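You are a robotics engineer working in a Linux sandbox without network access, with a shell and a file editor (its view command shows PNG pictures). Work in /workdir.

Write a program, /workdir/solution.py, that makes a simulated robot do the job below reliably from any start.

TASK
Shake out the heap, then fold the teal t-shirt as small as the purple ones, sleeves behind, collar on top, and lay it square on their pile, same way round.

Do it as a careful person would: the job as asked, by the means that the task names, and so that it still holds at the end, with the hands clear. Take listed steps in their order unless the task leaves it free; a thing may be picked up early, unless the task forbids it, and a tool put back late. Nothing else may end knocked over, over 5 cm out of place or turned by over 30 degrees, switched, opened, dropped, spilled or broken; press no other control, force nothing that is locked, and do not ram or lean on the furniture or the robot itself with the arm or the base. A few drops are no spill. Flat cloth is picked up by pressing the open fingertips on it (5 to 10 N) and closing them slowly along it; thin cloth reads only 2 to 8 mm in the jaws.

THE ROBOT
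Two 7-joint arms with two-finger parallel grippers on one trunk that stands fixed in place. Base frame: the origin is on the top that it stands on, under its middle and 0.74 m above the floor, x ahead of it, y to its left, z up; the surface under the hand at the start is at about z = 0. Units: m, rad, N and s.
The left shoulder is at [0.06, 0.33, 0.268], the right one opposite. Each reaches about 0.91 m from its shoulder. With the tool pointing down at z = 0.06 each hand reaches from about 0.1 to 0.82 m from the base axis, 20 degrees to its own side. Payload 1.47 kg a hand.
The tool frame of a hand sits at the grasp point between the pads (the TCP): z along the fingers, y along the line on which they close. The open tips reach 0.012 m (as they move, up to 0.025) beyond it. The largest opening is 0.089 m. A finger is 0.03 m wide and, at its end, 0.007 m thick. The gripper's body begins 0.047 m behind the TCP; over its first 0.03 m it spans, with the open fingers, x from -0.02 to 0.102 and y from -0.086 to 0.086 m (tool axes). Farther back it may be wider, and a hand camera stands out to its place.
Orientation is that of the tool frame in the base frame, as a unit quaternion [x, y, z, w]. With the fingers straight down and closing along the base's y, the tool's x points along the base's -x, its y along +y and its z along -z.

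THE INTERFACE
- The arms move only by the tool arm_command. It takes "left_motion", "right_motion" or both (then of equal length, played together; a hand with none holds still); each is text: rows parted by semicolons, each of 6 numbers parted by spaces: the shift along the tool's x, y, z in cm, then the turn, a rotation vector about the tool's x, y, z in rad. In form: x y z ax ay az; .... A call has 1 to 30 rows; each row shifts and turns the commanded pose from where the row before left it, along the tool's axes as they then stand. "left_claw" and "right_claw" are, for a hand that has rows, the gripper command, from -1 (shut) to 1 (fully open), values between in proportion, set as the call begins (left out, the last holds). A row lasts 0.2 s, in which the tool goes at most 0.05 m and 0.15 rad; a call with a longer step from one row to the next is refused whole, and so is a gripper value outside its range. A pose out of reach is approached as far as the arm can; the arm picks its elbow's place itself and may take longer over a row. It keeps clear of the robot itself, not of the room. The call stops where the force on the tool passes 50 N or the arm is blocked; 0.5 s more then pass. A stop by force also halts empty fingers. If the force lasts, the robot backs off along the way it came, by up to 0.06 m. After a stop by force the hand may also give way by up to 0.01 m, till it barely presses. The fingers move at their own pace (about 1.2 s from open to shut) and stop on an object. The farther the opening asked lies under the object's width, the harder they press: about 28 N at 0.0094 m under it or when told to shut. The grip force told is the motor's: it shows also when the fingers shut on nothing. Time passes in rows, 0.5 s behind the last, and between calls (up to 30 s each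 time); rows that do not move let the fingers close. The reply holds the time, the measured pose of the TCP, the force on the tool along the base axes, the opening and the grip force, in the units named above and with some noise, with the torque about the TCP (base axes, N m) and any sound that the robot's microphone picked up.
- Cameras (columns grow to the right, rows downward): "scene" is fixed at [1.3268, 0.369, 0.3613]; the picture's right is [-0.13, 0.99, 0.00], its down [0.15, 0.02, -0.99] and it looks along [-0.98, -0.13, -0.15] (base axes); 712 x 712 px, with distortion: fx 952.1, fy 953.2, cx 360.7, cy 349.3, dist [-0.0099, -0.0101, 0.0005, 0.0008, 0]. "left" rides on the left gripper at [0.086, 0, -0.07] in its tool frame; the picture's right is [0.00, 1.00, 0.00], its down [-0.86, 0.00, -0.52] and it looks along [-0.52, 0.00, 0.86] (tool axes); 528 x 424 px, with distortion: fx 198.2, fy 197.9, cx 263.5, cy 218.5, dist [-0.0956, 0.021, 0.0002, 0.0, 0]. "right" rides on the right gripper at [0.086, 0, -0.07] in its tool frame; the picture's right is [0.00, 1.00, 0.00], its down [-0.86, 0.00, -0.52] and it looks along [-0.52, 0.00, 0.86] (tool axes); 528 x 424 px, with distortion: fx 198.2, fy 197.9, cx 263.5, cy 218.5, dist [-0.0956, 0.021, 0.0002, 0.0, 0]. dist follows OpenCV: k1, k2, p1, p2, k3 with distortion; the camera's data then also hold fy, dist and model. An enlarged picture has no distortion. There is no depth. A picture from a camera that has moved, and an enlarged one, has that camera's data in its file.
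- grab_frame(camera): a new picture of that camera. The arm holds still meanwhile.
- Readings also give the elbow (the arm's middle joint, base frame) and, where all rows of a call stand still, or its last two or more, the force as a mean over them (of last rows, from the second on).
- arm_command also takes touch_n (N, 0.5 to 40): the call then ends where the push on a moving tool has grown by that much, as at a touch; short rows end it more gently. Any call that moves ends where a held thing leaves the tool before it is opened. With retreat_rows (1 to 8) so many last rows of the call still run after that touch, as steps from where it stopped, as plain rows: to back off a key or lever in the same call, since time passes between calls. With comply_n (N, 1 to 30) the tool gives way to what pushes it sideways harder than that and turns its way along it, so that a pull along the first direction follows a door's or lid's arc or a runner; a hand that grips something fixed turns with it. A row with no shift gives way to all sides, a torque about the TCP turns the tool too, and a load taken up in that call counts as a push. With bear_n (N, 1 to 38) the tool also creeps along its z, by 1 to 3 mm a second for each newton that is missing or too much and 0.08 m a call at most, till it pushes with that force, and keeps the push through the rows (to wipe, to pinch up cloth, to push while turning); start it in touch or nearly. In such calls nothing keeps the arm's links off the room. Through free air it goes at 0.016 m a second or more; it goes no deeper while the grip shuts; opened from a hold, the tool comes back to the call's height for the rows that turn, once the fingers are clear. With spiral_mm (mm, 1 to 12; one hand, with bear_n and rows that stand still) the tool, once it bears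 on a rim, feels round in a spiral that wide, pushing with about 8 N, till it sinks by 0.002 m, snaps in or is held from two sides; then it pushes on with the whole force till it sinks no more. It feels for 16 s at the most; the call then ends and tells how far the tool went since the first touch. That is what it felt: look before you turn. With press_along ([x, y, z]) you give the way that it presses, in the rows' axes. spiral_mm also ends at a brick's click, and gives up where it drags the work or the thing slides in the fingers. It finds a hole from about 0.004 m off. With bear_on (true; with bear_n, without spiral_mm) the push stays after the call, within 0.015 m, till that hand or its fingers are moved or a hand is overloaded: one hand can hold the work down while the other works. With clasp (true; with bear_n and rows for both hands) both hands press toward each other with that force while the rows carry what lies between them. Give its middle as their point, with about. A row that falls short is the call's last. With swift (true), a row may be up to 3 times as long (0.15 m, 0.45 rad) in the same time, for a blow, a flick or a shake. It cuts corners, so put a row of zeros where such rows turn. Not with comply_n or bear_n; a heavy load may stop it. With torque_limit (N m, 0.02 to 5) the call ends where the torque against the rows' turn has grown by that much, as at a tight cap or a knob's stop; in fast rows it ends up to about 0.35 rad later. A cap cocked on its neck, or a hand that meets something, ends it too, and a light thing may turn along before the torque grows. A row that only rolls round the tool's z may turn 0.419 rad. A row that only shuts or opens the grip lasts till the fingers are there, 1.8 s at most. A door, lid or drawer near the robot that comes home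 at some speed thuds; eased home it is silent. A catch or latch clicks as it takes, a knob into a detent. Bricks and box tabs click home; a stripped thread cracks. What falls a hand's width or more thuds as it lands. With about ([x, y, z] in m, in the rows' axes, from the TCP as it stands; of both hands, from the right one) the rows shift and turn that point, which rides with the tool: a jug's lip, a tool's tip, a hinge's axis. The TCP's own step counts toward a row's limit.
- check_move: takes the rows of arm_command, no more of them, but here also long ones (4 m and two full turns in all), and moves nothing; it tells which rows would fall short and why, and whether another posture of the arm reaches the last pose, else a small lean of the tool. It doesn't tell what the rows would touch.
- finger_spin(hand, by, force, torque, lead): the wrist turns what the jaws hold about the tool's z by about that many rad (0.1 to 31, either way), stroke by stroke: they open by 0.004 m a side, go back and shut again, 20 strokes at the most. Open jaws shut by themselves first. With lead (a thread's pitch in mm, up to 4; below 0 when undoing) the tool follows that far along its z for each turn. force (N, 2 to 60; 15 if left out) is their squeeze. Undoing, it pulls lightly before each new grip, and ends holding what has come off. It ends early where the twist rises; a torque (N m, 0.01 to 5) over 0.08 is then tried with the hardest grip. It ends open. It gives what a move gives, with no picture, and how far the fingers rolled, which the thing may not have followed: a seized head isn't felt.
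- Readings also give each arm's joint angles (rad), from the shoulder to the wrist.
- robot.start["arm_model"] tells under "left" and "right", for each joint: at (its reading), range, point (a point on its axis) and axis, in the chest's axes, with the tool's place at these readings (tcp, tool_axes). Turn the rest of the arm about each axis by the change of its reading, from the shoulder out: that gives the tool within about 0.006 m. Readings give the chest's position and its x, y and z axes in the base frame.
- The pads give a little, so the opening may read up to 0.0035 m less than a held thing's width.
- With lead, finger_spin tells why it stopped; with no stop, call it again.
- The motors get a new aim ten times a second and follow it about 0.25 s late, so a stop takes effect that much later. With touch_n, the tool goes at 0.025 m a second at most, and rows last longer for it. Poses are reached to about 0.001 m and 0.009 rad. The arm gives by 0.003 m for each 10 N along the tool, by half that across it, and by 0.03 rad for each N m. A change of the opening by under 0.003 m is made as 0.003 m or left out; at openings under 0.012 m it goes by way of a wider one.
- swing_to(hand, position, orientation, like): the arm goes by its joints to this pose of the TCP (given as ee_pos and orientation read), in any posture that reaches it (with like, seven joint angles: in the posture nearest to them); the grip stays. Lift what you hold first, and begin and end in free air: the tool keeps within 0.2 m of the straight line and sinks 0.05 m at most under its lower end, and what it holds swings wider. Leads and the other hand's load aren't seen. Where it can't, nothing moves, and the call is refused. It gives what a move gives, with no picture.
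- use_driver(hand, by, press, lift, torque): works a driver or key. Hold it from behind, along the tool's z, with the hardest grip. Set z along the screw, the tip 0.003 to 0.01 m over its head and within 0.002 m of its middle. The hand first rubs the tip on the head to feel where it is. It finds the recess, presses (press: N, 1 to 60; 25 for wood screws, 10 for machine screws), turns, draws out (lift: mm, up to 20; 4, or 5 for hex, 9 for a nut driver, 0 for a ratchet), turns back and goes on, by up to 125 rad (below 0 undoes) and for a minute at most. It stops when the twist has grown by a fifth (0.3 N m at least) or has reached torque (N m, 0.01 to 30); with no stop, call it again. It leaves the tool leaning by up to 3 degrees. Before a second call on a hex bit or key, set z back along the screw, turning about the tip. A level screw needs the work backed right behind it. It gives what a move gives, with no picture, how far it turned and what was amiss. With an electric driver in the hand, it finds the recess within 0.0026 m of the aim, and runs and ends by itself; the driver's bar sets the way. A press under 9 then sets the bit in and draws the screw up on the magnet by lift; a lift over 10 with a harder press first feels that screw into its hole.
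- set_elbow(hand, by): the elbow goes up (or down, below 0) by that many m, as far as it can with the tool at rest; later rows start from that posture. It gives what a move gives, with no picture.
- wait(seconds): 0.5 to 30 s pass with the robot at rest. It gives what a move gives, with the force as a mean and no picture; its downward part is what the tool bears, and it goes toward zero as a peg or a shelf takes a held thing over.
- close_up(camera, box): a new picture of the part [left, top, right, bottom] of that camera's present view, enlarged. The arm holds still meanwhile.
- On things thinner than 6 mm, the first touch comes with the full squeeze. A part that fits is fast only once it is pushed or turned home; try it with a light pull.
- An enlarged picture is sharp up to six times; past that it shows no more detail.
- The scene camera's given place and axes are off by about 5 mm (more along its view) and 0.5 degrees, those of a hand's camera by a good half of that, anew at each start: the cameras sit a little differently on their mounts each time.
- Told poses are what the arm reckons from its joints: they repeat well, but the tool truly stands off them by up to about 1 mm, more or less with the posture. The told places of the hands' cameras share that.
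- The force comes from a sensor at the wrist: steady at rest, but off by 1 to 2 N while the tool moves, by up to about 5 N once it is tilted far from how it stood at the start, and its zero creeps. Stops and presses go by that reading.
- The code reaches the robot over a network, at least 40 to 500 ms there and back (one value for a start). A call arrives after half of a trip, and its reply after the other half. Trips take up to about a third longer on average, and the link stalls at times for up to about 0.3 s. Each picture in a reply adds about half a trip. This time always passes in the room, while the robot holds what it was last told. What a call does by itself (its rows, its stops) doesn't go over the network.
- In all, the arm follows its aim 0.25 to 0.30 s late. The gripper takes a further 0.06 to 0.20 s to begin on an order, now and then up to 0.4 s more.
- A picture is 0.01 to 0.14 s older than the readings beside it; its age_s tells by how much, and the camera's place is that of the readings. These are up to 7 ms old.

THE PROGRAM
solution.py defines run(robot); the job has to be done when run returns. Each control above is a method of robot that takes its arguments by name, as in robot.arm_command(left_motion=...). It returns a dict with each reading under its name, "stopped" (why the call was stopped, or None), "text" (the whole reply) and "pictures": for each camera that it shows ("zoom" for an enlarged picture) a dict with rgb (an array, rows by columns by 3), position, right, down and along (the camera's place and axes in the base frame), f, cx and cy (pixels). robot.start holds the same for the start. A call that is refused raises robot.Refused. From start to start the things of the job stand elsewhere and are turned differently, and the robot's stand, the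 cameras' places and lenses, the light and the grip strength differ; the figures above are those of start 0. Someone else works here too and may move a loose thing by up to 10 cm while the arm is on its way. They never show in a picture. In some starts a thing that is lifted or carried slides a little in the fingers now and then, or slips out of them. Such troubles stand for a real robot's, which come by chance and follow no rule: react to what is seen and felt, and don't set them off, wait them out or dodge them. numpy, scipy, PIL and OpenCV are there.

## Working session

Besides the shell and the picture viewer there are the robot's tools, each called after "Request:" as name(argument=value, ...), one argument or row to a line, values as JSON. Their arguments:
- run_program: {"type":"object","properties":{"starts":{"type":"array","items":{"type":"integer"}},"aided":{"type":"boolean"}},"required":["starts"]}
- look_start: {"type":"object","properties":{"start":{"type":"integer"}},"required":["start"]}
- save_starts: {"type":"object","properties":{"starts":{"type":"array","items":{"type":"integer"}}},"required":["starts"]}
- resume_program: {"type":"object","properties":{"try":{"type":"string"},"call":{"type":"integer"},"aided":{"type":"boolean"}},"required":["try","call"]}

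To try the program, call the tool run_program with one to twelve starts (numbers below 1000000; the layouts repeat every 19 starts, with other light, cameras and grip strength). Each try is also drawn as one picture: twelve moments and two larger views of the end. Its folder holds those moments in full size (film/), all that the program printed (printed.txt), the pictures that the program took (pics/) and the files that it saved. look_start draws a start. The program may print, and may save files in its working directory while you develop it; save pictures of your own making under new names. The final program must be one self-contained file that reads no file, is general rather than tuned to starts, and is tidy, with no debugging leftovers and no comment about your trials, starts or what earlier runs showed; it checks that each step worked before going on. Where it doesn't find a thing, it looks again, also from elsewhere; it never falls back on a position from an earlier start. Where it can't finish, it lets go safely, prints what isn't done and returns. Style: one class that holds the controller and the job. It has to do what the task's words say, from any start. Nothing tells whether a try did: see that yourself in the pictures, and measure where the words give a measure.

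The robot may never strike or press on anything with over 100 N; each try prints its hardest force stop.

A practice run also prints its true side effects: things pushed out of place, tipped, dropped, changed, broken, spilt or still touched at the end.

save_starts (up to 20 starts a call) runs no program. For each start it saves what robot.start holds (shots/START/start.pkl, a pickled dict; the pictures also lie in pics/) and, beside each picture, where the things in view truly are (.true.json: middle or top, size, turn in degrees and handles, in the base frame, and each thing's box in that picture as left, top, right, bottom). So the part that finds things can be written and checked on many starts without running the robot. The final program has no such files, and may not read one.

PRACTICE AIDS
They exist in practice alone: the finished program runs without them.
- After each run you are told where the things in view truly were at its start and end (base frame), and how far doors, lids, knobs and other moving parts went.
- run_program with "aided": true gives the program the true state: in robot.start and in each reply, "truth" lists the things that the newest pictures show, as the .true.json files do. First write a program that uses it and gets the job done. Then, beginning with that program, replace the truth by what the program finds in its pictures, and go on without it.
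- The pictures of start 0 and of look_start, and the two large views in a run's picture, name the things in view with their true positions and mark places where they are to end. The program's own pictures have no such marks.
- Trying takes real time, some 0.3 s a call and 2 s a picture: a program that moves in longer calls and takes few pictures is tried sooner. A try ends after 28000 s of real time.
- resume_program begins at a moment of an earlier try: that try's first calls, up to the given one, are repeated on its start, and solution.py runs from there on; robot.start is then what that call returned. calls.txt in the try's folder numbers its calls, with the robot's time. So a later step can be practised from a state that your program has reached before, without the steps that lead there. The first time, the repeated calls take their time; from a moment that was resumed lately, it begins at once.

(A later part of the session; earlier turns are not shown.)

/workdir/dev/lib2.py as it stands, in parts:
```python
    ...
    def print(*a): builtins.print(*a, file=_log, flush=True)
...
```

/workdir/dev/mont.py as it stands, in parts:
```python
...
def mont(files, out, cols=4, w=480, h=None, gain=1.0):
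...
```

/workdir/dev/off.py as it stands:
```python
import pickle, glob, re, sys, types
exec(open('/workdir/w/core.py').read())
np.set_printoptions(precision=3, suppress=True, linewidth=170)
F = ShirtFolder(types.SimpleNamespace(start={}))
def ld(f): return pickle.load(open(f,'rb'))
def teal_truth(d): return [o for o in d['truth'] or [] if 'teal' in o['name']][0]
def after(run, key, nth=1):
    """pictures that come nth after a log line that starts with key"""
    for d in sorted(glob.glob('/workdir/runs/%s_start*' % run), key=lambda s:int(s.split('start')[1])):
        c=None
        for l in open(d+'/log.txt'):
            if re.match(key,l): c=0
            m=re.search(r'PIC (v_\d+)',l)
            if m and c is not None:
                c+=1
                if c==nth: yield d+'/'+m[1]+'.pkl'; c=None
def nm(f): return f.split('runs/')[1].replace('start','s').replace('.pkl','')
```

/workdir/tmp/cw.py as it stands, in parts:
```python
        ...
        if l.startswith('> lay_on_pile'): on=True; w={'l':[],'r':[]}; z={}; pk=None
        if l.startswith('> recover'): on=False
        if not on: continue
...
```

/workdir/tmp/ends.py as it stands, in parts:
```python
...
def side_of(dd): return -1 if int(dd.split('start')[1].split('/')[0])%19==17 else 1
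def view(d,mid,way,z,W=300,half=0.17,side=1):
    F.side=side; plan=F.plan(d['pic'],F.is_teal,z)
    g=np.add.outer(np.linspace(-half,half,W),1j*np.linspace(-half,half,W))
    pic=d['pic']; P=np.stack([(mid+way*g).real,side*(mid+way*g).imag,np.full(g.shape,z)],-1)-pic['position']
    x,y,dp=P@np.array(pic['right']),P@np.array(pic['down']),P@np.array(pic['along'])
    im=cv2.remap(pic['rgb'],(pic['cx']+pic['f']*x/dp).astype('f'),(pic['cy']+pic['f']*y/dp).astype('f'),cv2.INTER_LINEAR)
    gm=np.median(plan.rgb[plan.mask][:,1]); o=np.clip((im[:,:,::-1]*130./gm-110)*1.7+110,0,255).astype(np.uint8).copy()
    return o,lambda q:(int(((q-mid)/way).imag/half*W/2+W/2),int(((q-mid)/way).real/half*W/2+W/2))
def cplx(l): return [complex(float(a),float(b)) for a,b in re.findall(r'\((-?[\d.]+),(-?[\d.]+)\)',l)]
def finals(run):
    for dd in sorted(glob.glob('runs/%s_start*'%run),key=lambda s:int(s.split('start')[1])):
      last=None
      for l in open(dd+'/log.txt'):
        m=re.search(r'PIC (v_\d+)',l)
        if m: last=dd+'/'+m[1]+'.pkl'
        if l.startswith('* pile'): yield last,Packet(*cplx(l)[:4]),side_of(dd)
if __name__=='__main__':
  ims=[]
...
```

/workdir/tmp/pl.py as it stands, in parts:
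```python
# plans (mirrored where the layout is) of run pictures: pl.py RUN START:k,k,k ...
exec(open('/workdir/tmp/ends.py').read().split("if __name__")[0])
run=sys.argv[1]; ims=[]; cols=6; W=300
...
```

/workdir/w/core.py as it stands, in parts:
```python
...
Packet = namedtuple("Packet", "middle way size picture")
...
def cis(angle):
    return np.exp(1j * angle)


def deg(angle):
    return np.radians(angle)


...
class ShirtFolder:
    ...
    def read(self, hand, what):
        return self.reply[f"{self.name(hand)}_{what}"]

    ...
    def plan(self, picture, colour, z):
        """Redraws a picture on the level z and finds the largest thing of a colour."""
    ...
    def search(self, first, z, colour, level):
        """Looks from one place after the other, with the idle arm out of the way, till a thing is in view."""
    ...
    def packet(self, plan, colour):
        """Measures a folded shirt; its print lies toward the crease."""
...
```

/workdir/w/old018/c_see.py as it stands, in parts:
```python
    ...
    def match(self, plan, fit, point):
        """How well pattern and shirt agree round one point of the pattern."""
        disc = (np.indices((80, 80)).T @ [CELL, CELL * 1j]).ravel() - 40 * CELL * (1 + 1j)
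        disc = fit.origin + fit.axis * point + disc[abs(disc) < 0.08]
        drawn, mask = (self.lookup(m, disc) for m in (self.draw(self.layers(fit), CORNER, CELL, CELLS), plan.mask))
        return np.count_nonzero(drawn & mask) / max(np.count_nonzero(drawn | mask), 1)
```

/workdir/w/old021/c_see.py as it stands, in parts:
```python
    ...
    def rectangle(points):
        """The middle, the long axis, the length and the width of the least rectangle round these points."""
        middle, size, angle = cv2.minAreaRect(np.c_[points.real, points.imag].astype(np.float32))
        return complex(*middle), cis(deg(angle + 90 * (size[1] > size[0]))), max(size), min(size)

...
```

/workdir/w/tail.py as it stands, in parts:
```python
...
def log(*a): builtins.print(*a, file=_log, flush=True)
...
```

View /workdir/tmp/a.jpg

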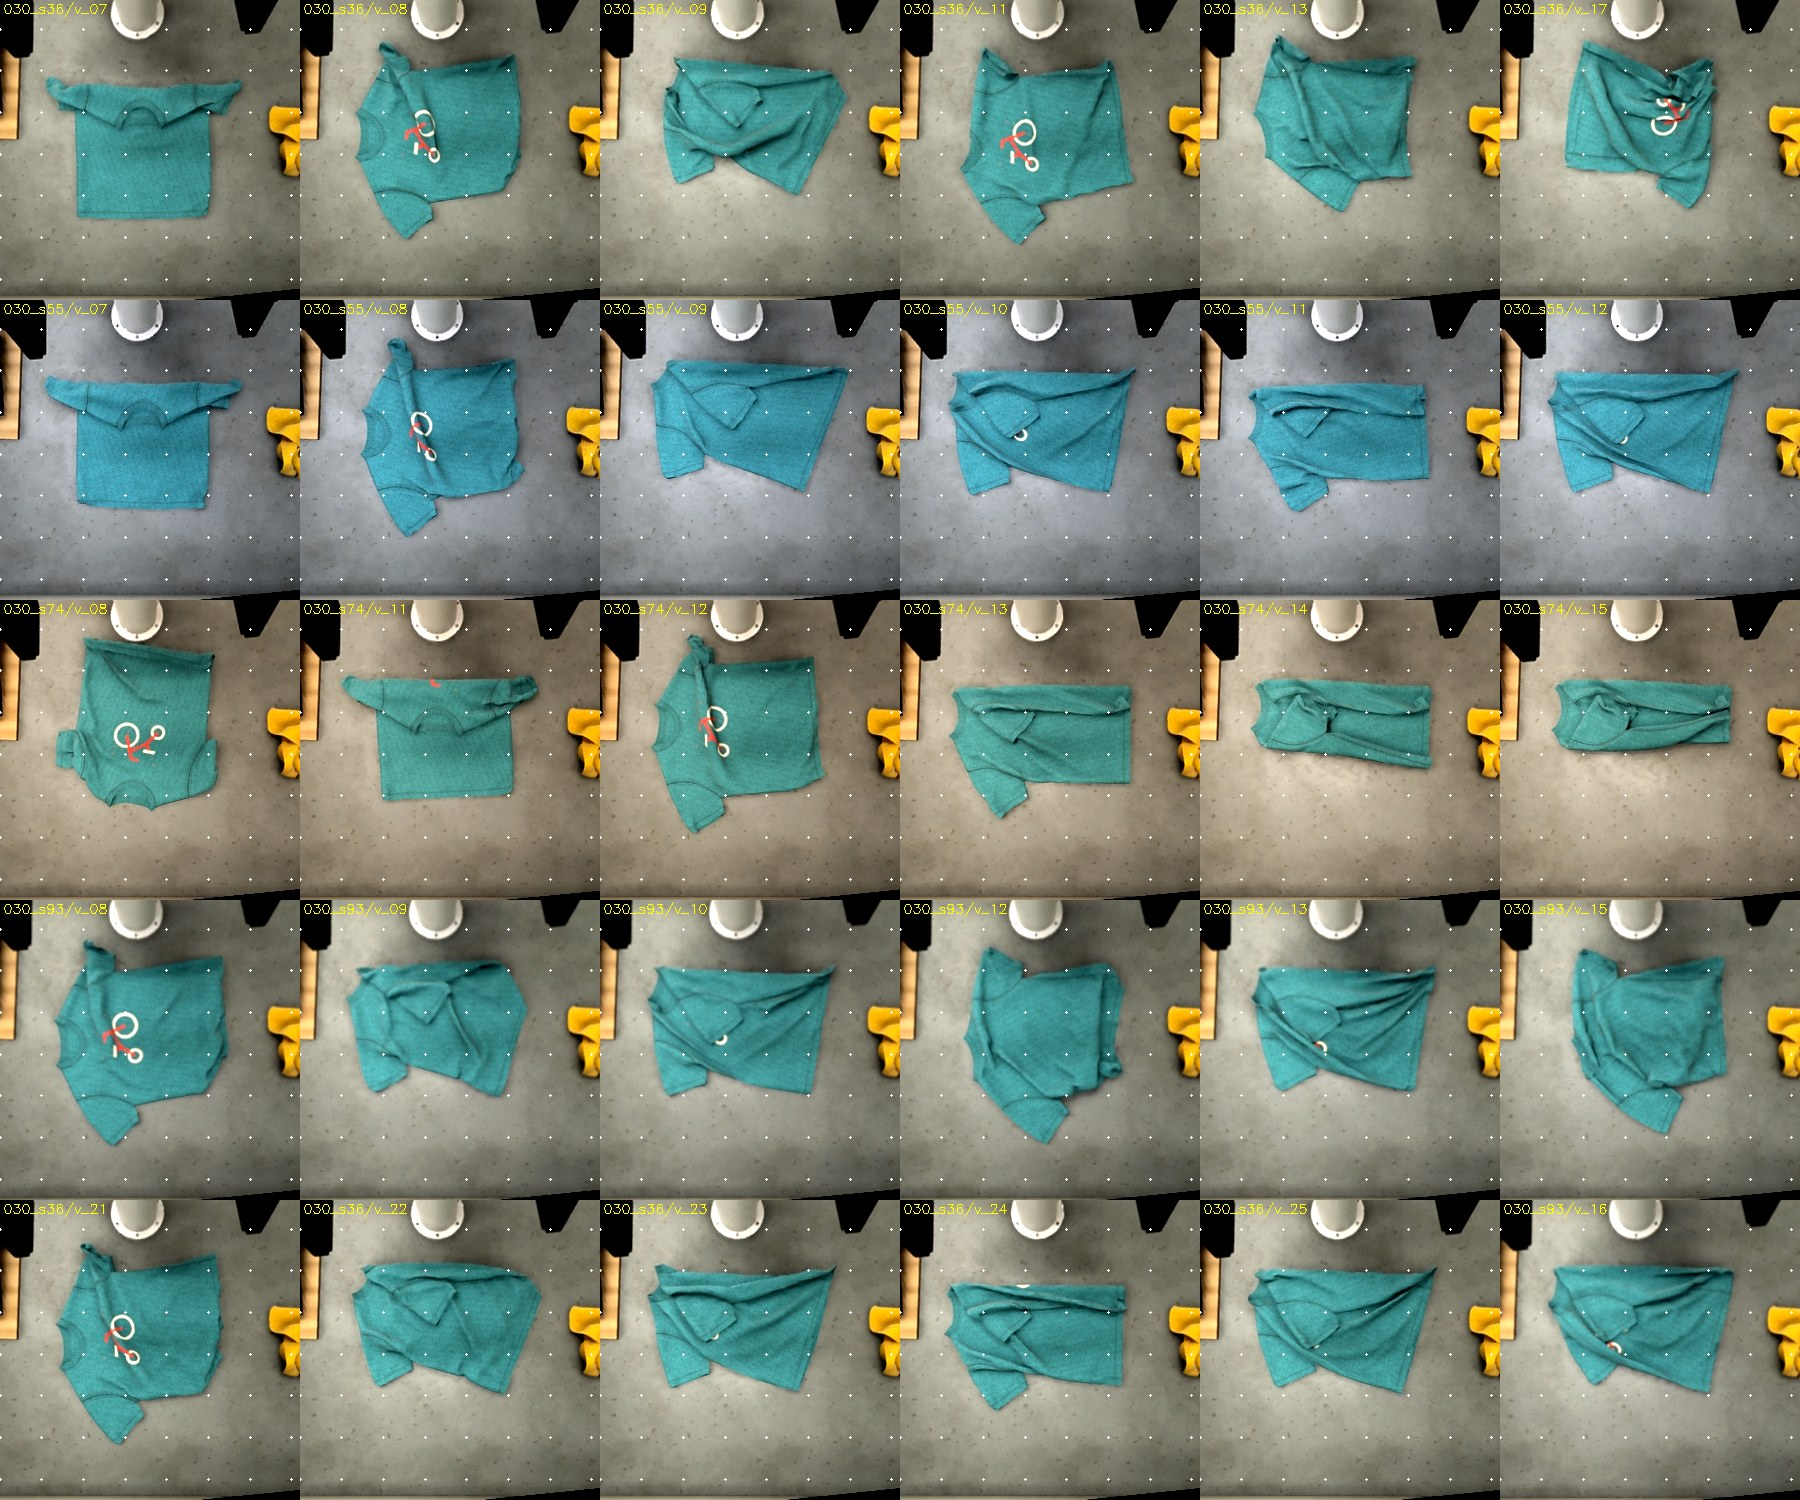

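```bash
cd /workdir; cat > tmp/seq.py <<'E'
# Q, sleeve, strip, packet and pile pictures of each attempt, turned upright: seq.py RUN [starts]
exec(open('/workdir/tmp/ends.py').read().split("if __name__")[0])
def attempts(run):
    for dd in sorted(glob.glob('runs/%s_start*'%run),key=lambda s:int(s.split('start')[1])):
        pics=[]; cur=None
        for l in open(dd+'/log.txt'):
            m=re.search(r'PIC (v_\d+) (\w+)',l)
            if m and (m[2]!='scene'):
                pics.append(dd+'/'+m[1]+'.pkl')
                if cur: cur['p'].append(pics[-1])
            if l.startswith('> fold_second_side'): cur=dict(p=[pics[-1]],dd=dd)
            if cur and l.startswith('> fold_in_half'):
                m=re.search(r'O=\((\S+?),(\S+?)\) th=(\S+)',l); cur['O']=complex(float(m[1]),float(m[2])); cur['ax']=cis(deg(float(m[3])))
            if cur and l.startswith('= flaws'): cur['fl']=l
            if cur and l.startswith('* pile'): cur['pile']=Packet(*cplx(l)[:4]); yield cur; cur=None
            if l.startswith('> recover'): cur=None
def tile(f,mid,way,z,half,W,rect=None):
    d=ld(f); o,px=view(d,mid,way,z,W,half,side_of(f))
    if rect: cv2.rectangle(o,px(mid-way*rect),px(mid+way*rect),(255,255,255),1)
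    cv2.putText(o,nm(f),(3,13),0,0.45,(0,255,255),1); return o
if __name__=='__main__':
    ims=[]; A=[a for a in attempts(sys.argv[1]) if len(sys.argv)==2 or a['dd'].split('start')[1] in sys.argv[2:]]; W=360
    for a in A:
        mid=a['O']+a['ax']*0.215
        for f in a['p'][:3]: ims.append(tile(f,mid,-a['ax'],0.008,0.26,W,0.215+0.087j))
        F.side=side_of(a['dd']); pk=F.packet(F.plan(ld(a['p'][-2])['pic'],F.is_teal,0.012),F.is_teal); print(nm(a['p'][-2]),np.round(pk.size,3),a['fl'].strip())
        ims.append(tile(a['p'][-2],pk.middle,a['ax'],0.012,0.2,W,0.1145+0.0945j))
        ims.append(tile(a['p'][-1],a['pile'].middle,a['pile'].way,0.06,0.2,W,0.1145+0.0945j))
    mont(ims,'/workdir/tmp/a.jpg',5,W,W)
E
python3 tmp/seq.py 030 20 27 28 30; for s in 20 28 30; do echo == $s; sed -n '/^> fold_in_half/,/^> lay_on/p' runs/030_start$s/log.txt | cut -c1-100 | sed 's/ t=[^ ]*//' | head -60 | grep -v swi; done
```

```text
030_s20/v_20 (0.222+0.183j) = flaws [[-0.001 -0.014  0.013 -0.005] [-0.014  0.008] [0.014 0.017 0.016 0.016] (-0.001,0.006)]
030_s27/v_14 (0.22+0.191j) = flaws [[ 0.001 -0.019  0.013 -0.012] [-0.018  0.001] [0.015 0.015 0.012 0.012] (0.004,0.012)]
030_s28/v_11 (0.202+0.184j) = flaws [[-0.014  0.004  0.002 -0.   ] [-0.009  0.002] [0.016 0.023 0.011 0.019] (-0.008,0.021)]
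030_s30/v_14 (0.219+0.192j) = flaws [[ 0.003  0.     0.018 -0.002] [0.003 0.016] [0.015 0.028 0.014 0.016] (-0.038,0.006)]
== 20
> fold_in_half [plan Fit(O=(0.142,0.653) th=-55 n=0 off=1.000 sc=0.833)] 
> pinch [{1:[(0.315,0.284,0.033 y35 l12@35) (-0.573,0.820)] 0:[(0.432,0.361,0.033 y35 l8@-145) (-0.5
  #247 arm l p=[0.432 0.36  0.034] F=[0.3 0.5 0.2] w=0.0439 e=[0.16 0.32 0.55] q=[ 0.4 
  #247 arm r p=[0.315 0.284 0.033] F=[-0.3 -0.4 -0.4] w=0.0436 e=[ 0.14 -0.1   0.44] q=
  #248 arm r p=[0.315 0.286 0.03 ] F=[-1.3 -0.7  4.9] w=0.0439 e=[ 0.14 -0.1   0.44] q=
  #249 arm r p=[0.304 0.303 0.031] F=[-0.3 -2.5  7.6] w=0.0000 e=[ 0.13 -0.09  0.43] q=
  #250 arm r p=[0.304 0.303 0.032] F=[-0.1 -0.9  0.9] w=0.0436 e=[ 0.13 -0.09  0.43] q=
  #251 arm r p=[0.302 0.302 0.076] F=[-0.6 -0.2 -0.6] w=0.0436 e=[ 0.13 -0.1   0.45] q=
  #252 arm r p=[0.309 0.294 0.034] F=[-0.1 -0.4 -0.2] w=0.0436 e=[ 0.14 -0.1   0.43] q=
  #253 arm r p=[0.309 0.296 0.03 ] F=[-1.2 -0.8  5.4] w=0.0439 e=[ 0.14 -0.09  0.43] q=
  #254 arm r p=[0.297 0.314 0.031] F=[-0.5 -1.2  6.8] w=0.0000 e=[ 0.13 -0.08  0.42] q=
  #255 arm r p=[0.297 0.314 0.032] F=[ 0.1 -0.8 -0.4] w=0.0439 e=[ 0.13 -0.08  0.42] q=
  #256 arm r p=[0.296 0.312 0.075] F=[-0.2 -0.4 -0.2] w=0.0446 e=[ 0.13 -0.1   0.44] q=
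  #257 arm r p=[0.302 0.305 0.034] F=[-0.4 -0.5 -0.7] w=0.0446 e=[ 0.13 -0.09  0.43] q=
  #258 arm r p=[0.301 0.306 0.029] F=[-1.  -0.2  5.2] w=0.0449 e=[ 0.13 -0.09  0.43] q=
  #259 arm r p=[0.29  0.325 0.03 ] F=[-0.5 -1.8  8.7] w=0.0050 e=[ 0.13 -0.08  0.41] q=
  #260 arm l p=[0.433 0.361 0.027] F=[-1.4  0.5  6.1] w=0.0446 e=[0.16 0.31 0.55] q=[ 0
  #261 arm l p=[0.422 0.378 0.028] F=[ 0.7 -1.   6.3] w=0.0033 e=[0.16 0.32 0.55] q=[ 0
  #262 arm l p=[0.585 0.14  0.107] F=[0.  1.  0.1] w=0.0033 e=[0.22 0.25 0.5 ] q=[ 0.6 
  #262 arm r p=[0.455 0.086 0.105] F=[-0.3 -0.4 -0.6] w=0.0040 e=[ 0.16 -0.21  0.52] q=
  #263 arm l p=[0.362 0.462 0.046] F=[-0.2  0.2  0.2] w=0.0033 e=[0.17 0.33 0.55] q=[ 0
  #263 arm r p=[0.266 0.357 0.046] F=[-0.2 -0.8  0.8] w=0.0040 e=[ 0.16 -0.09  0.41] q=
  #264 arm l p=[0.362 0.462 0.046] F=[-0.2  0.6  0. ] w=0.0251 e=[0.17 0.33 0.55] q=[ 0
  #264 arm r p=[0.267 0.356 0.045] F=[-0.7 -0.4 -0.1] w=0.0248 e=[ 0.16 -0.09  0.41] q=
  #265 arm l p=[0.345 0.487 0.05 ] F=[ 0.   0.6 -0.2] w=0.0251 e=[0.16 0.34 0.55] q=[ 0
  #265 arm r p=[0.248 0.381 0.049] F=[-0.5 -0.6 -0.7] w=0.0248 e=[ 0.15 -0.08  0.4 ] q=
  #266 arm l p=[0.364 0.492 0.135] F=[-0.1  0.8 -0.2] w=0.0251 e=[0.12 0.35 0.56] q=[ 0
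  #266 arm r p=[0.249 0.364 0.133] F=[-0.4 -0.7 -0.9] w=0.0248 e=[ 0.15 -0.11  0.45] q=
> lay_on_pile [(0.573,-0.820)] 
== 28
> fold_in_half [plan Fit(O=(0.132,0.647) th=-52 n=0 off=1.000 sc=0.850)] 
> pinch [{1:[(0.321,0.289,0.033 y38 l12@38) (-0.614,0.790)] 0:[(0.442,0.361,0.033 y38 l8@-142) (-0.6
  #103 arm l p=[0.443 0.361 0.033] F=[0.3 0.  0.5] w=0.0439 e=[0.16 0.33 0.55] q=[ 0.  
  #103 arm r p=[0.321 0.289 0.032] F=[ 0.1  0.8 -0.4] w=0.0439 e=[ 0.14 -0.1   0.43] q=
  #104 arm r p=[0.321 0.291 0.029] F=[-1.6  0.3  5.2] w=0.0444 e=[ 0.14 -0.09  0.43] q=
  #105 arm r p=[0.309 0.308 0.029] F=[-0.2 -1.1  7.2] w=0.0000 e=[ 0.14 -0.09  0.42] q=
  #106 arm r p=[0.309 0.308 0.03 ] F=[0.  0.3 0.7] w=0.0432 e=[ 0.14 -0.09  0.42] q=[ 1
  #107 arm r p=[0.307 0.306 0.076] F=[-0.3  0.2 -0.9] w=0.0432 e=[ 0.13 -0.1   0.44] q=
  #108 arm r p=[0.316 0.299 0.034] F=[-0.6  0.4 -0.3] w=0.0437 e=[ 0.14 -0.09  0.43] q=
  #109 arm r p=[0.316 0.3   0.028] F=[-0.9  0.4  4.4] w=0.0439 e=[ 0.14 -0.09  0.42] q=
  #110 arm r p=[0.303 0.318 0.03 ] F=[-0.2 -0.4  7.3] w=0.0000 e=[ 0.14 -0.08  0.41] q=
  #111 arm r p=[0.303 0.317 0.03 ] F=[-0.3  0.1 -0.2] w=0.0439 e=[ 0.13 -0.08  0.42] q=
  #112 arm r p=[0.301 0.315 0.075] F=[-0.4  0.7 -0.7] w=0.0439 e=[ 0.13 -0.09  0.44] q=
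  #113 arm r p=[0.307 0.308 0.034] F=[-0.5  0.7 -0.7] w=0.0439 e=[ 0.14 -0.09  0.42] q=
  #114 arm r p=[0.307 0.31  0.028] F=[-0.7  0.3  3.8] w=0.0444 e=[ 0.14 -0.09  0.42] q=
  #115 arm r p=[0.295 0.327 0.029] F=[-0.3  0.2  6.4] w=0.0041 e=[ 0.13 -0.08  0.41] q=
  #116 arm l p=[0.443 0.361 0.027] F=[-1.5  0.   6.2] w=0.0444 e=[0.17 0.33 0.55] q=[ 0
  #117 arm l p=[0.431 0.378 0.028] F=[ 0.2 -0.3  6. ] w=0.0000 e=[0.16 0.34 0.55] q=[ 0
  #118 arm l p=[0.431 0.378 0.028] F=[ 0.5 -0.3  1. ] w=0.0439 e=[0.16 0.34 0.55] q=[ 0
  #119 arm l p=[0.43  0.379 0.08 ] F=[-0.2  0.1 -0.4] w=0.0439 e=[0.12 0.34 0.56] q=[ 0
  #120 arm l p=[0.436 0.37  0.033] F=[0.1 0.4 0.4] w=0.0439 e=[0.16 0.34 0.55] q=[ 0.  
  #121 arm l p=[0.436 0.37  0.027] F=[-0.7 -0.2  5.2] w=0.0444 e=[0.16 0.33 0.55] q=[ 0
  #122 arm l p=[0.424 0.387 0.028] F=[ 1.  -1.1  5.8] w=0.0000 e=[0.16 0.34 0.55] q=[-0
  #123 arm l p=[0.423 0.387 0.028] F=[ 0.6 -0.2  1.1] w=0.0439 e=[0.16 0.34 0.55] q=[-0
  #124 arm l p=[0.422 0.387 0.08 ] F=[0.1 0.2 0. ] w=0.0439 e=[0.11 0.34 0.56] q=[-0.  
  #125 arm l p=[0.428 0.38  0.032] F=[0.  0.4 0.1] w=0.0439 e=[0.15 0.34 0.55] q=[ 0.  
  #126 arm l p=[0.428 0.38  0.026] F=[-1.1 -0.2  5.1] w=0.0444 e=[0.16 0.34 0.55] q=[ 0
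  #127 arm l p=[0.416 0.397 0.027] F=[ 0.5 -1.1  5.8] w=0.0031 e=[0.15 0.34 0.55] q=[-0
  #128 arm l p=[0.567 0.201 0.106] F=[0.3 0.2 0. ] w=0.0031 e=[0.22 0.3  0.52] q=[ 0.2 
  #128 arm r p=[0.447 0.129 0.106] F=[-0.6  0.4 -0.6] w=0.0029 e=[ 0.17 -0.19  0.51] q=
  #129 arm l p=[0.346 0.487 0.044] F=[0.2 0.2 0.1] w=0.0031 e=[0.17 0.36 0.54] q=[-0.1 
  #129 arm r p=[0.247 0.387 0.045] F=[-0.6  1.1  0.1] w=0.0029 e=[ 0.15 -0.08  0.4 ] q=
  #130 arm l p=[0.346 0.487 0.045] F=[ 0.1  0.7 -0.1] w=0.0252 e=[0.17 0.36 0.54] q=[-0
  #130 arm r p=[0.247 0.387 0.045] F=[-0.9  1.4  0.1] w=0.0247 e=[ 0.15 -0.08  0.4 ] q=
  #131 arm l p=[0.327 0.51  0.049] F=[ 0.2  0.3 -0.2] w=0.0252 e=[0.16 0.37 0.55] q=[-0
  #131 arm r p=[0.23  0.41  0.048] F=[-0.7  1.6  0.3] w=0.0247 e=[ 0.15 -0.07  0.39] q=
  #132 arm l p=[0.348 0.518 0.134] F=[ 0.2  0.3 -0.1] w=0.0252 e=[0.13 0.36 0.56] q=[-0
  #132 arm r p=[0.23  0.388 0.133] F=[-0.5  1.6 -0.2] w=0.0247 e=[ 0.14 -0.11  0.45] q=
> lay_on_pile [(0.614,-0.790)] 
== 30
> fold_in_half [plan Fit(O=(0.131,0.646) th=-49 n=0 off=1.000 sc=0.892)] 
> pinch [{1:[(0.336,0.303,0.033 y41 l12@41) (-0.654,0.756)] 0:[(0.452,0.382,0.033 y41 l8@-139) (-0.6
  #163 arm l p=[0.451 0.382 0.033] F=[ 0.   0.3 -0.4] w=0.0435 e=[0.17 0.35 0.54] q=[-0
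  #163 arm r p=[0.336 0.303 0.033] F=[-0.1 -0.4 -0.2] w=0.0442 e=[ 0.16 -0.1   0.42] q=
  #164 arm r p=[0.336 0.304 0.029] F=[-0.6 -0.7  5.3] w=0.0445 e=[ 0.16 -0.09  0.42] q=
  #165 arm r p=[0.321 0.321 0.031] F=[-0.9 -0.6  6.8] w=0.0000 e=[ 0.16 -0.09  0.41] q=
  #166 arm r p=[0.321 0.322 0.031] F=[ 0.4 -0.4  1.2] w=0.0435 e=[ 0.16 -0.09  0.41] q=
  #167 arm r p=[0.322 0.319 0.075] F=[ 0.  -0.2 -0.6] w=0.0435 e=[ 0.16 -0.1   0.43] q=
  #168 arm r p=[0.328 0.311 0.034] F=[ 0.  -0.1  0.2] w=0.0435 e=[ 0.16 -0.09  0.42] q=
  #169 arm r p=[0.328 0.313 0.03 ] F=[-0.6 -0.7  5. ] w=0.0442 e=[ 0.16 -0.09  0.41] q=
  #170 arm r p=[0.314 0.331 0.031] F=[-1.2  0.8  6.8] w=0.0000 e=[ 0.16 -0.08  0.4 ] q=
  #171 arm r p=[0.314 0.331 0.031] F=[ 0.5 -0.5  1.3] w=0.0435 e=[ 0.16 -0.08  0.4 ] q=
  #172 arm r p=[0.314 0.328 0.075] F=[ 0.2 -0.4 -0.4] w=0.0435 e=[ 0.15 -0.1   0.43] q=
  #173 arm r p=[0.321 0.322 0.034] F=[-0.2 -0.1  0.2] w=0.0435 e=[ 0.16 -0.09  0.41] q=
  #174 arm r p=[0.32  0.323 0.03 ] F=[-0.7 -0.7  4.8] w=0.0442 e=[ 0.16 -0.09  0.41] q=
  #175 arm r p=[0.307 0.341 0.031] F=[-0.4 -0.6  8. ] w=0.0029 e=[ 0.15 -0.08  0.39] q=
  #176 arm l p=[0.452 0.382 0.026] F=[-0.3  0.1  4.4] w=0.0435 e=[0.18 0.35 0.54] q=[-0
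  #177 arm l p=[0.439 0.398 0.027] F=[ 1.  -1.1  6.1] w=0.0026 e=[0.17 0.35 0.55] q=[-0
  #178 arm l p=[0.629 0.18  0.106] F=[ 0.3  0.6 -0.2] w=0.0026 e=[0.26 0.3  0.48] q=[0.
  #178 arm r p=[0.495 0.121 0.105] F=[-0.1 -0.2 -0.4] w=0.0019 e=[ 0.2 -0.2  0.5] q=[ 0
  #179 arm l p=[0.367 0.48  0.045] F=[0.4 0.  0.2] w=0.0026 e=[0.14 0.36 0.55] q=[-0.2 
  #179 arm r p=[0.294 0.359 0.043] F=[ 0.  -0.3  0.5] w=0.0019 e=[ 0.17 -0.09  0.4 ] q=
  #180 arm l p=[0.367 0.48  0.045] F=[0.1 0.2 0. ] w=0.0243 e=[0.14 0.36 0.55] q=[-0.2 
  #180 arm r p=[0.294 0.359 0.044] F=[-0.2  0.   0.6] w=0.0253 e=[ 0.17 -0.09  0.4 ] q=
  #181 arm l p=[0.347 0.503 0.049] F=[ 0.3  0.  -0.2] w=0.0243 e=[0.13 0.36 0.56] q=[-0
  #181 arm r p=[0.275 0.381 0.048] F=[-0.1 -0.2  0.2] w=0.0253 e=[ 0.16 -0.08  0.4 ] q=
  #182 arm l p=[0.361 0.508 0.134] F=[ 0.3  0.4 -0.3] w=0.0243 e=[0.09 0.35 0.56] q=[-0
  #182 arm r p=[0.272 0.363 0.133] F=[ 0.2 -0.2  0.8] w=0.0253 e=[ 0.15 -0.11  0.45] q=
> lay_on_pile [(0.654,-0.756)] 
```

View /workdir/tmp/a.jpg

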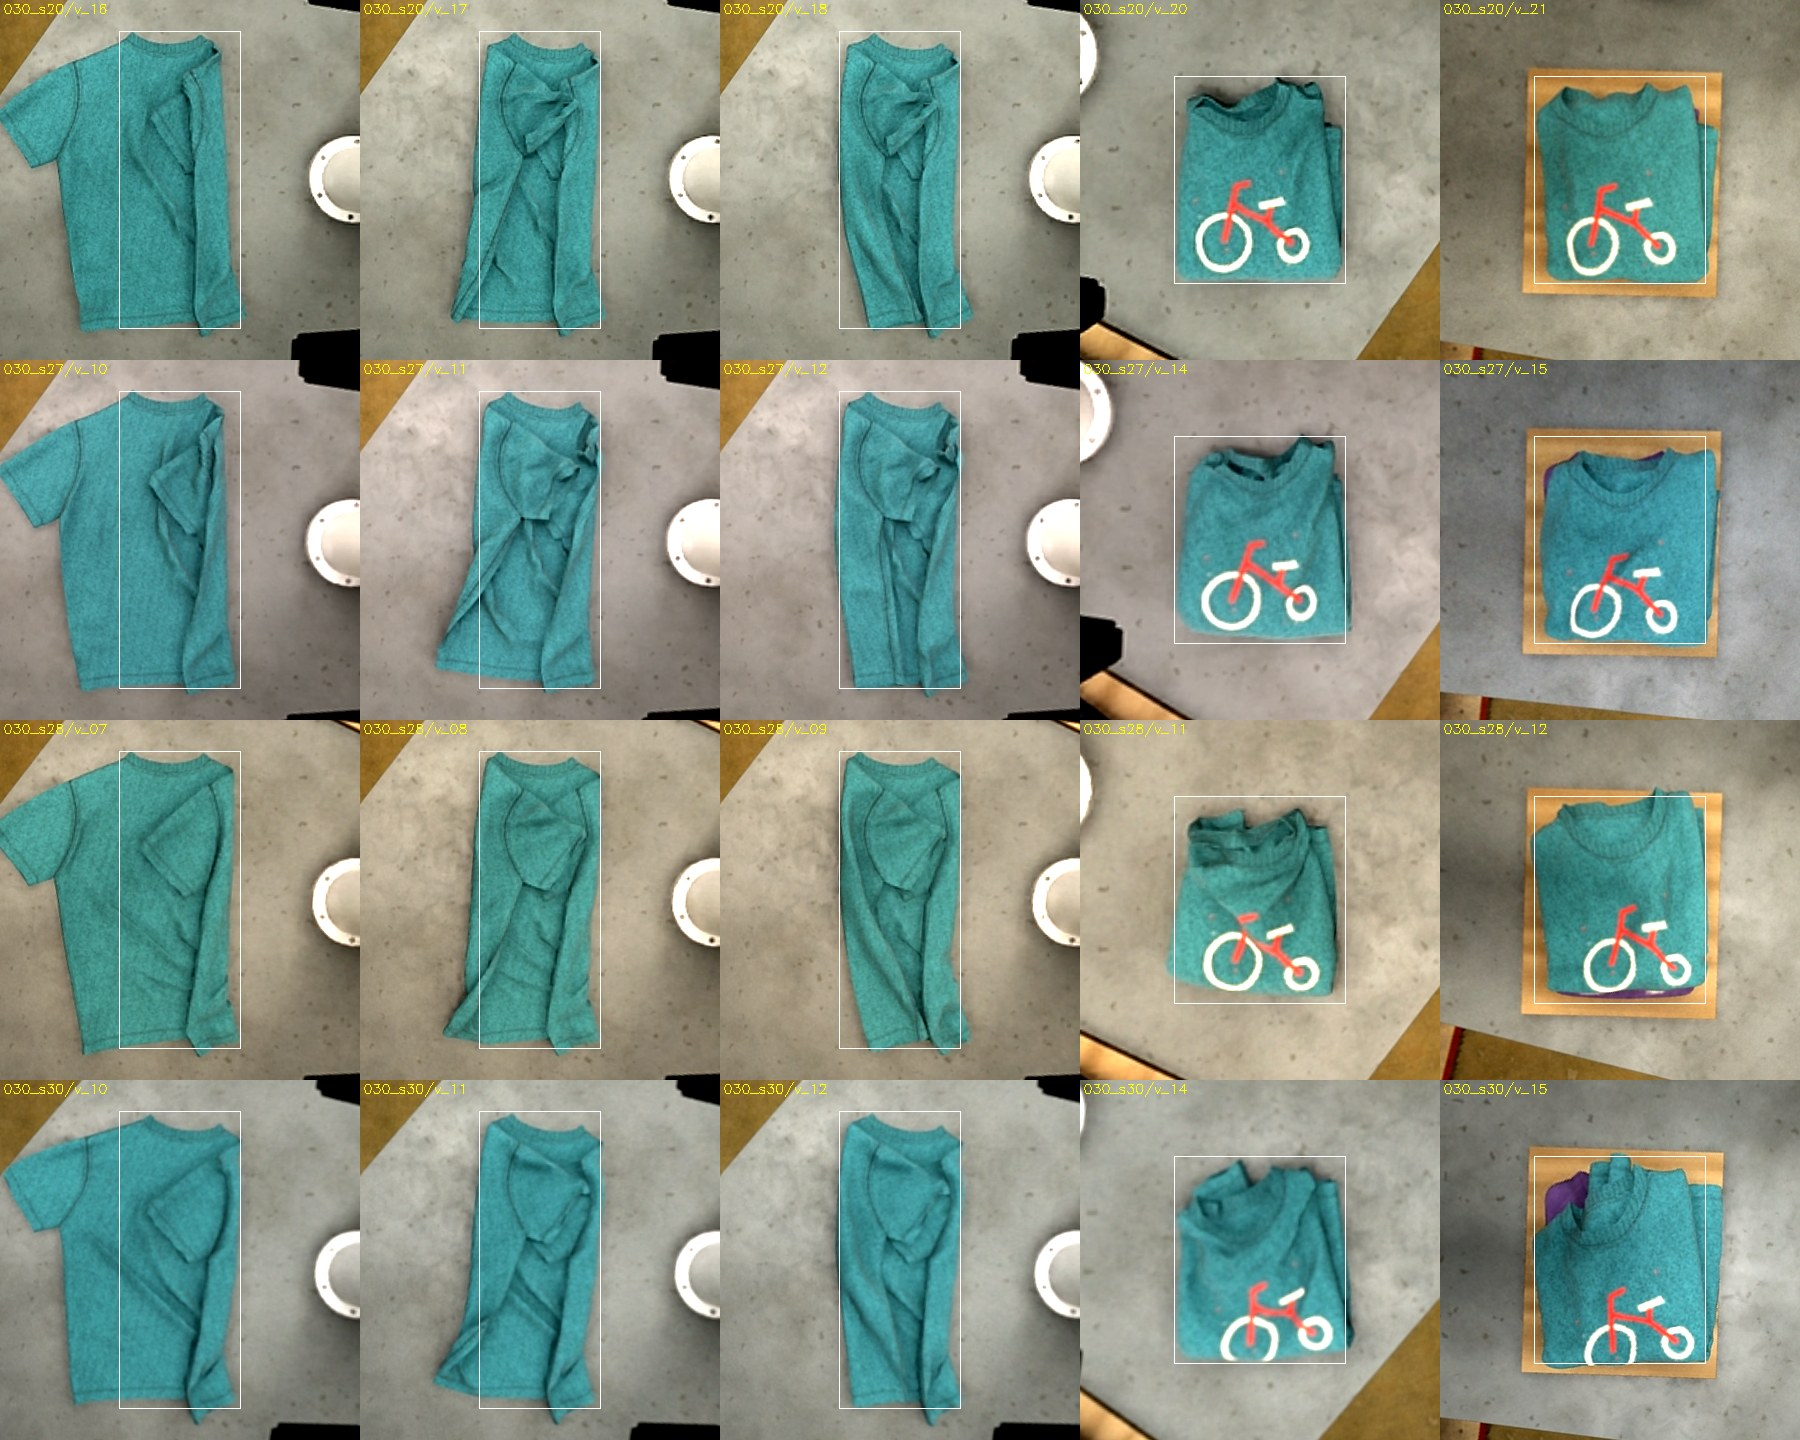

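```bash
cd /workdir; cat > tmp/miss.py <<'E'
import re,glob,sys,collections,numpy as np
S=collections.defaultdict(list)
for run in sys.argv[1:]:
  for dd in sorted(glob.glob('runs/%s_start*'%run)):
    ctx=None; L=open(dd+'/log.txt').read().split('\n'); mir=int(dd.split('start')[1])%19==17; n2=0
    for i,l in enumerate(L):
        m=re.match(r'> (\w+)',l)
        if m and m[1] not in('pinch','trail'):
            ctx=m[1]; n2=0
            if ctx=='spread': ctx='side' if ('0.460] ' in l and '112' in l or ' 85]' in l or '1.955' in l) else 'fold' if ('True' in l or '2.443' in l) else 'turn' if ('False' in l or '2.094' in l) else 'ends'
        if l.startswith('> pinch'):
            n2+=1; c=ctx+(str(n2) if ctx=='fold_second_side' else '')
            leans={h:int(a) for h,a in re.findall(r'(\d):\[\([^)]* l(\d+)@',l)}
            seq=collections.defaultdict(list); prev={}
            for k in L[i+1:]:
                m=re.match(r'  #(\d+) .* (arm|swi) (\w) p=\[ *(\S+) +(\S+) +(\S+?) *\] F=\[ *(\S+) +(\S+) +(\S+?) *\] w=(\S+)',k)
                if not m: break
                h='1' if (m[3]=='r')!=mir else '0'; w=float(m[10])
                if m[2]=='arm' and w<0.015 and prev.get(h,0)>0.03: seq[h].append((w,float(m[6])))
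                prev[h]=w
            for h,v in seq.items(): S[c,h].append((leans[h],v,dd[5:]))
for k in sorted(S):
    v=S[k]; n=np.bincount([len(x[1]) if x[1][-1][0]>0.0015 else 4 for x in v],minlength=5)[1:]
    print(k,len(v),'tries 1/2/3/fail',n,'z',np.round(np.mean([x[1][0][1] for x in v]),4))
for k in sorted(S):
    if k[0] in('fold_in_half','lay_on_pile'): print(k,[(x[2].replace('start',''),x[0],[int(w*1e4) for w,z in x[1]]) for x in S[k]])
E
python3 tmp/miss.py 025 030
```

```text
('drag', '0') 58 tries 1/2/3/fail [54  0  1  3] z 0.0286
('ends', '0') 61 tries 1/2/3/fail [54  4  0  3] z 0.0277
('ends', '1') 61 tries 1/2/3/fail [61  0  0  0] z 0.0287
('fold', '0') 27 tries 1/2/3/fail [21  6  0  0] z 0.0271
('fold', '1') 27 tries 1/2/3/fail [27  0  0  0] z 0.0292
('fold_in_half', '0') 23 tries 1/2/3/fail [20  1  2  0] z 0.029
('fold_in_half', '1') 23 tries 1/2/3/fail [18  2  3  0] z 0.0301
('fold_second_side1', '0') 23 tries 1/2/3/fail [23  0  0  0] z 0.0269
('fold_second_side2', '0') 23 tries 1/2/3/fail [22  0  1  0] z 0.0281
('lay_on_pile', '0') 23 tries 1/2/3/fail [23  0  0  0] z 0.0337
('lay_on_pile', '1') 23 tries 1/2/3/fail [23  0  0  0] z 0.0327
('side', '0') 45 tries 1/2/3/fail [44  1  0  0] z 0.0272
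('side', '1') 45 tries 1/2/3/fail [40  5  0  0] z 0.0285
('take_off_pile', '1') 2 tries 1/2/3/fail [2 0 0 0] z 0.0835
('turn', '0') 29 tries 1/2/3/fail [23  5  1  0] z 0.0277
('turn', '1') 29 tries 1/2/3/fail [26  3  0  0] z 0.0288
('fold_in_half', '0') [('025_0', 8, [21]), ('025_1', 8, [39]), ('025_12', 8, [36]), ('025_13', 8, [31]), ('025_14', 8, [28]), ('025_15', 8, [35]), ('025_16', 8, [36]), ('025_18', 8, [21]), ('025_2', 8, [23]), ('025_3', 8, [32]), ('025_4', 8, [20]), ('025_5', 8, [40]), ('025_5', 8, [28]), ('030_19', 8, [23]), ('030_20', 8, [33]), ('030_21', 8, [36]), ('030_25', 8, [0, 27]), ('030_27', 8, [31]), ('030_28', 8, [0, 0, 31]), ('030_29', 8, [32]), ('030_30', 8, [26]), ('030_55', 8, [25]), ('030_74', 8, [0, 0, 57])]
('fold_in_half', '1') [('025_0', 12, [21]), ('025_1', 12, [45]), ('025_12', 12, [47]), ('025_13', 12, [28]), ('025_14', 12, [47]), ('025_15', 12, [20]), ('025_16', 12, [25]), ('025_18', 12, [46]), ('025_2', 12, [0, 27]), ('025_3', 12, [23]), ('025_4', 12, [0, 23]), ('025_5', 12, [47]), ('025_5', 12, [64]), ('030_19', 12, [27]), ('030_20', 12, [0, 0, 50]), ('030_21', 12, [47]), ('030_25', 12, [36]), ('030_27', 12, [43]), ('030_28', 12, [0, 0, 41]), ('030_29', 12, [43]), ('030_30', 12, [0, 0, 28]), ('030_55', 12, [36]), ('030_74', 12, [57])]
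('lay_on_pile', '0') [('025_0', 8, [27]), ('025_1', 8, [73]), ('025_12', 8, [32]), ('025_13', 8, [31]), ('025_14', 8, [44]), ('025_15', 8, [60]), ('025_16', 8, [50]), ('025_18', 8, [23]), ('025_2', 8, [76]), ('025_3', 8, [56]), ('025_4', 8, [60]), ('025_5', 8, [67]), ('025_5', 8, [45]), ('030_19', 8, [83]), ('030_20', 8, [89]), ('030_21', 8, [91]), ('030_25', 8, [80]), ('030_27', 8, [86]), ('030_28', 8, [79]), ('030_29', 8, [84]), ('030_30', 8, [80]), ('030_55', 15, [101]), ('030_74', 18, [76])]
('lay_on_pile', '1') [('025_0', 12, [47]), ('025_1', 12, [73]), ('025_12', 12, [80]), ('025_13', 12, [56]), ('025_14', 12, [65]), ('025_15', 12, [40]), ('025_16', 12, [68]), ('025_18', 12, [49]), ('025_2', 12, [80]), ('025_3', 12, [68]), ('025_4', 12, [36]), ('025_5', 12, [67]), ('025_5', 12, [51]), ('030_19', 12, [83]), ('030_20', 12, [73]), ('030_21', 12, [83]), ('030_25', 12, [76]), ('030_27', 12, [82]), ('030_28', 12, [72]), ('030_29', 12, [76]), ('030_30', 12, [90]), ('030_55', 8, [86]), ('030_74', 8, [84])]
```

```bash
cd /workdir; cat > tmp/sh.py <<'E'
exec(open('/workdir/tmp/ends.py').read().split("if __name__")[0])
ims=[]
for run in sys.argv[1:]:
  for dd in sorted(glob.glob('runs/%s_start*'%run),key=lambda s:int(s.split('start')[1])):
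    L=open(dd+'/log.txt').read().split('\n'); sd=side_of(dd)
    for i,l in enumerate(L):
        m=re.search(r'PIC (v_\d+)',l)
        if m: last=dd+'/'+m[1]+'.pkl'
        if l.startswith('> fold_in_half'):
            m=re.search(r'O=\((\S+?),(\S+?)\) th=(\S+)',l); O=complex(float(m[1]),float(m[2])); ax=cis(deg(float(m[3])))
            P={h:complex(float(a),float(b)) for h,a,b in re.findall(r'(\d):\[\((\S+?),(\S+?),',L[i+1])}
            o,px=view(ld(last),O+ax*0.39,-ax,0.004,300,0.12,sd); ws=dict(l=[],r=[]); prev={}
            for k in L[i+2:]:
                m=re.match(r'  #(\d+) .* (arm|swi) (\w) .* w=(\S+)',k)
                if not m: break
                w=float(m[4])
                if w<0.015 and prev.get(m[3],0)>0.03: ws[m[3]].append(int(w*1e4))
                prev[m[3]]=w
            for h,p in P.items():
                for s in (1,-1): cv2.rectangle(o,px(p+ax*(s*0.022-0.015j)),px(p+ax*(s*0.029+0.015j)),(0,0,255),1)
            a,b=('l','r')[::sd]
            cv2.putText(o,nm(last),(3,13),0,0.45,(0,255,255),1); cv2.putText(o,'%s   %s'%(ws[a],ws[b]),(3,33),0,0.5,(0,0,255) if 0 in ws[a]+ws[b] else (0,0,0),1); ims.append(o)
mont(ims,'/workdir/tmp/a.jpg',6,300,300)
E
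python3 tmp/sh.py 025 030
```

```text
(no output)
```

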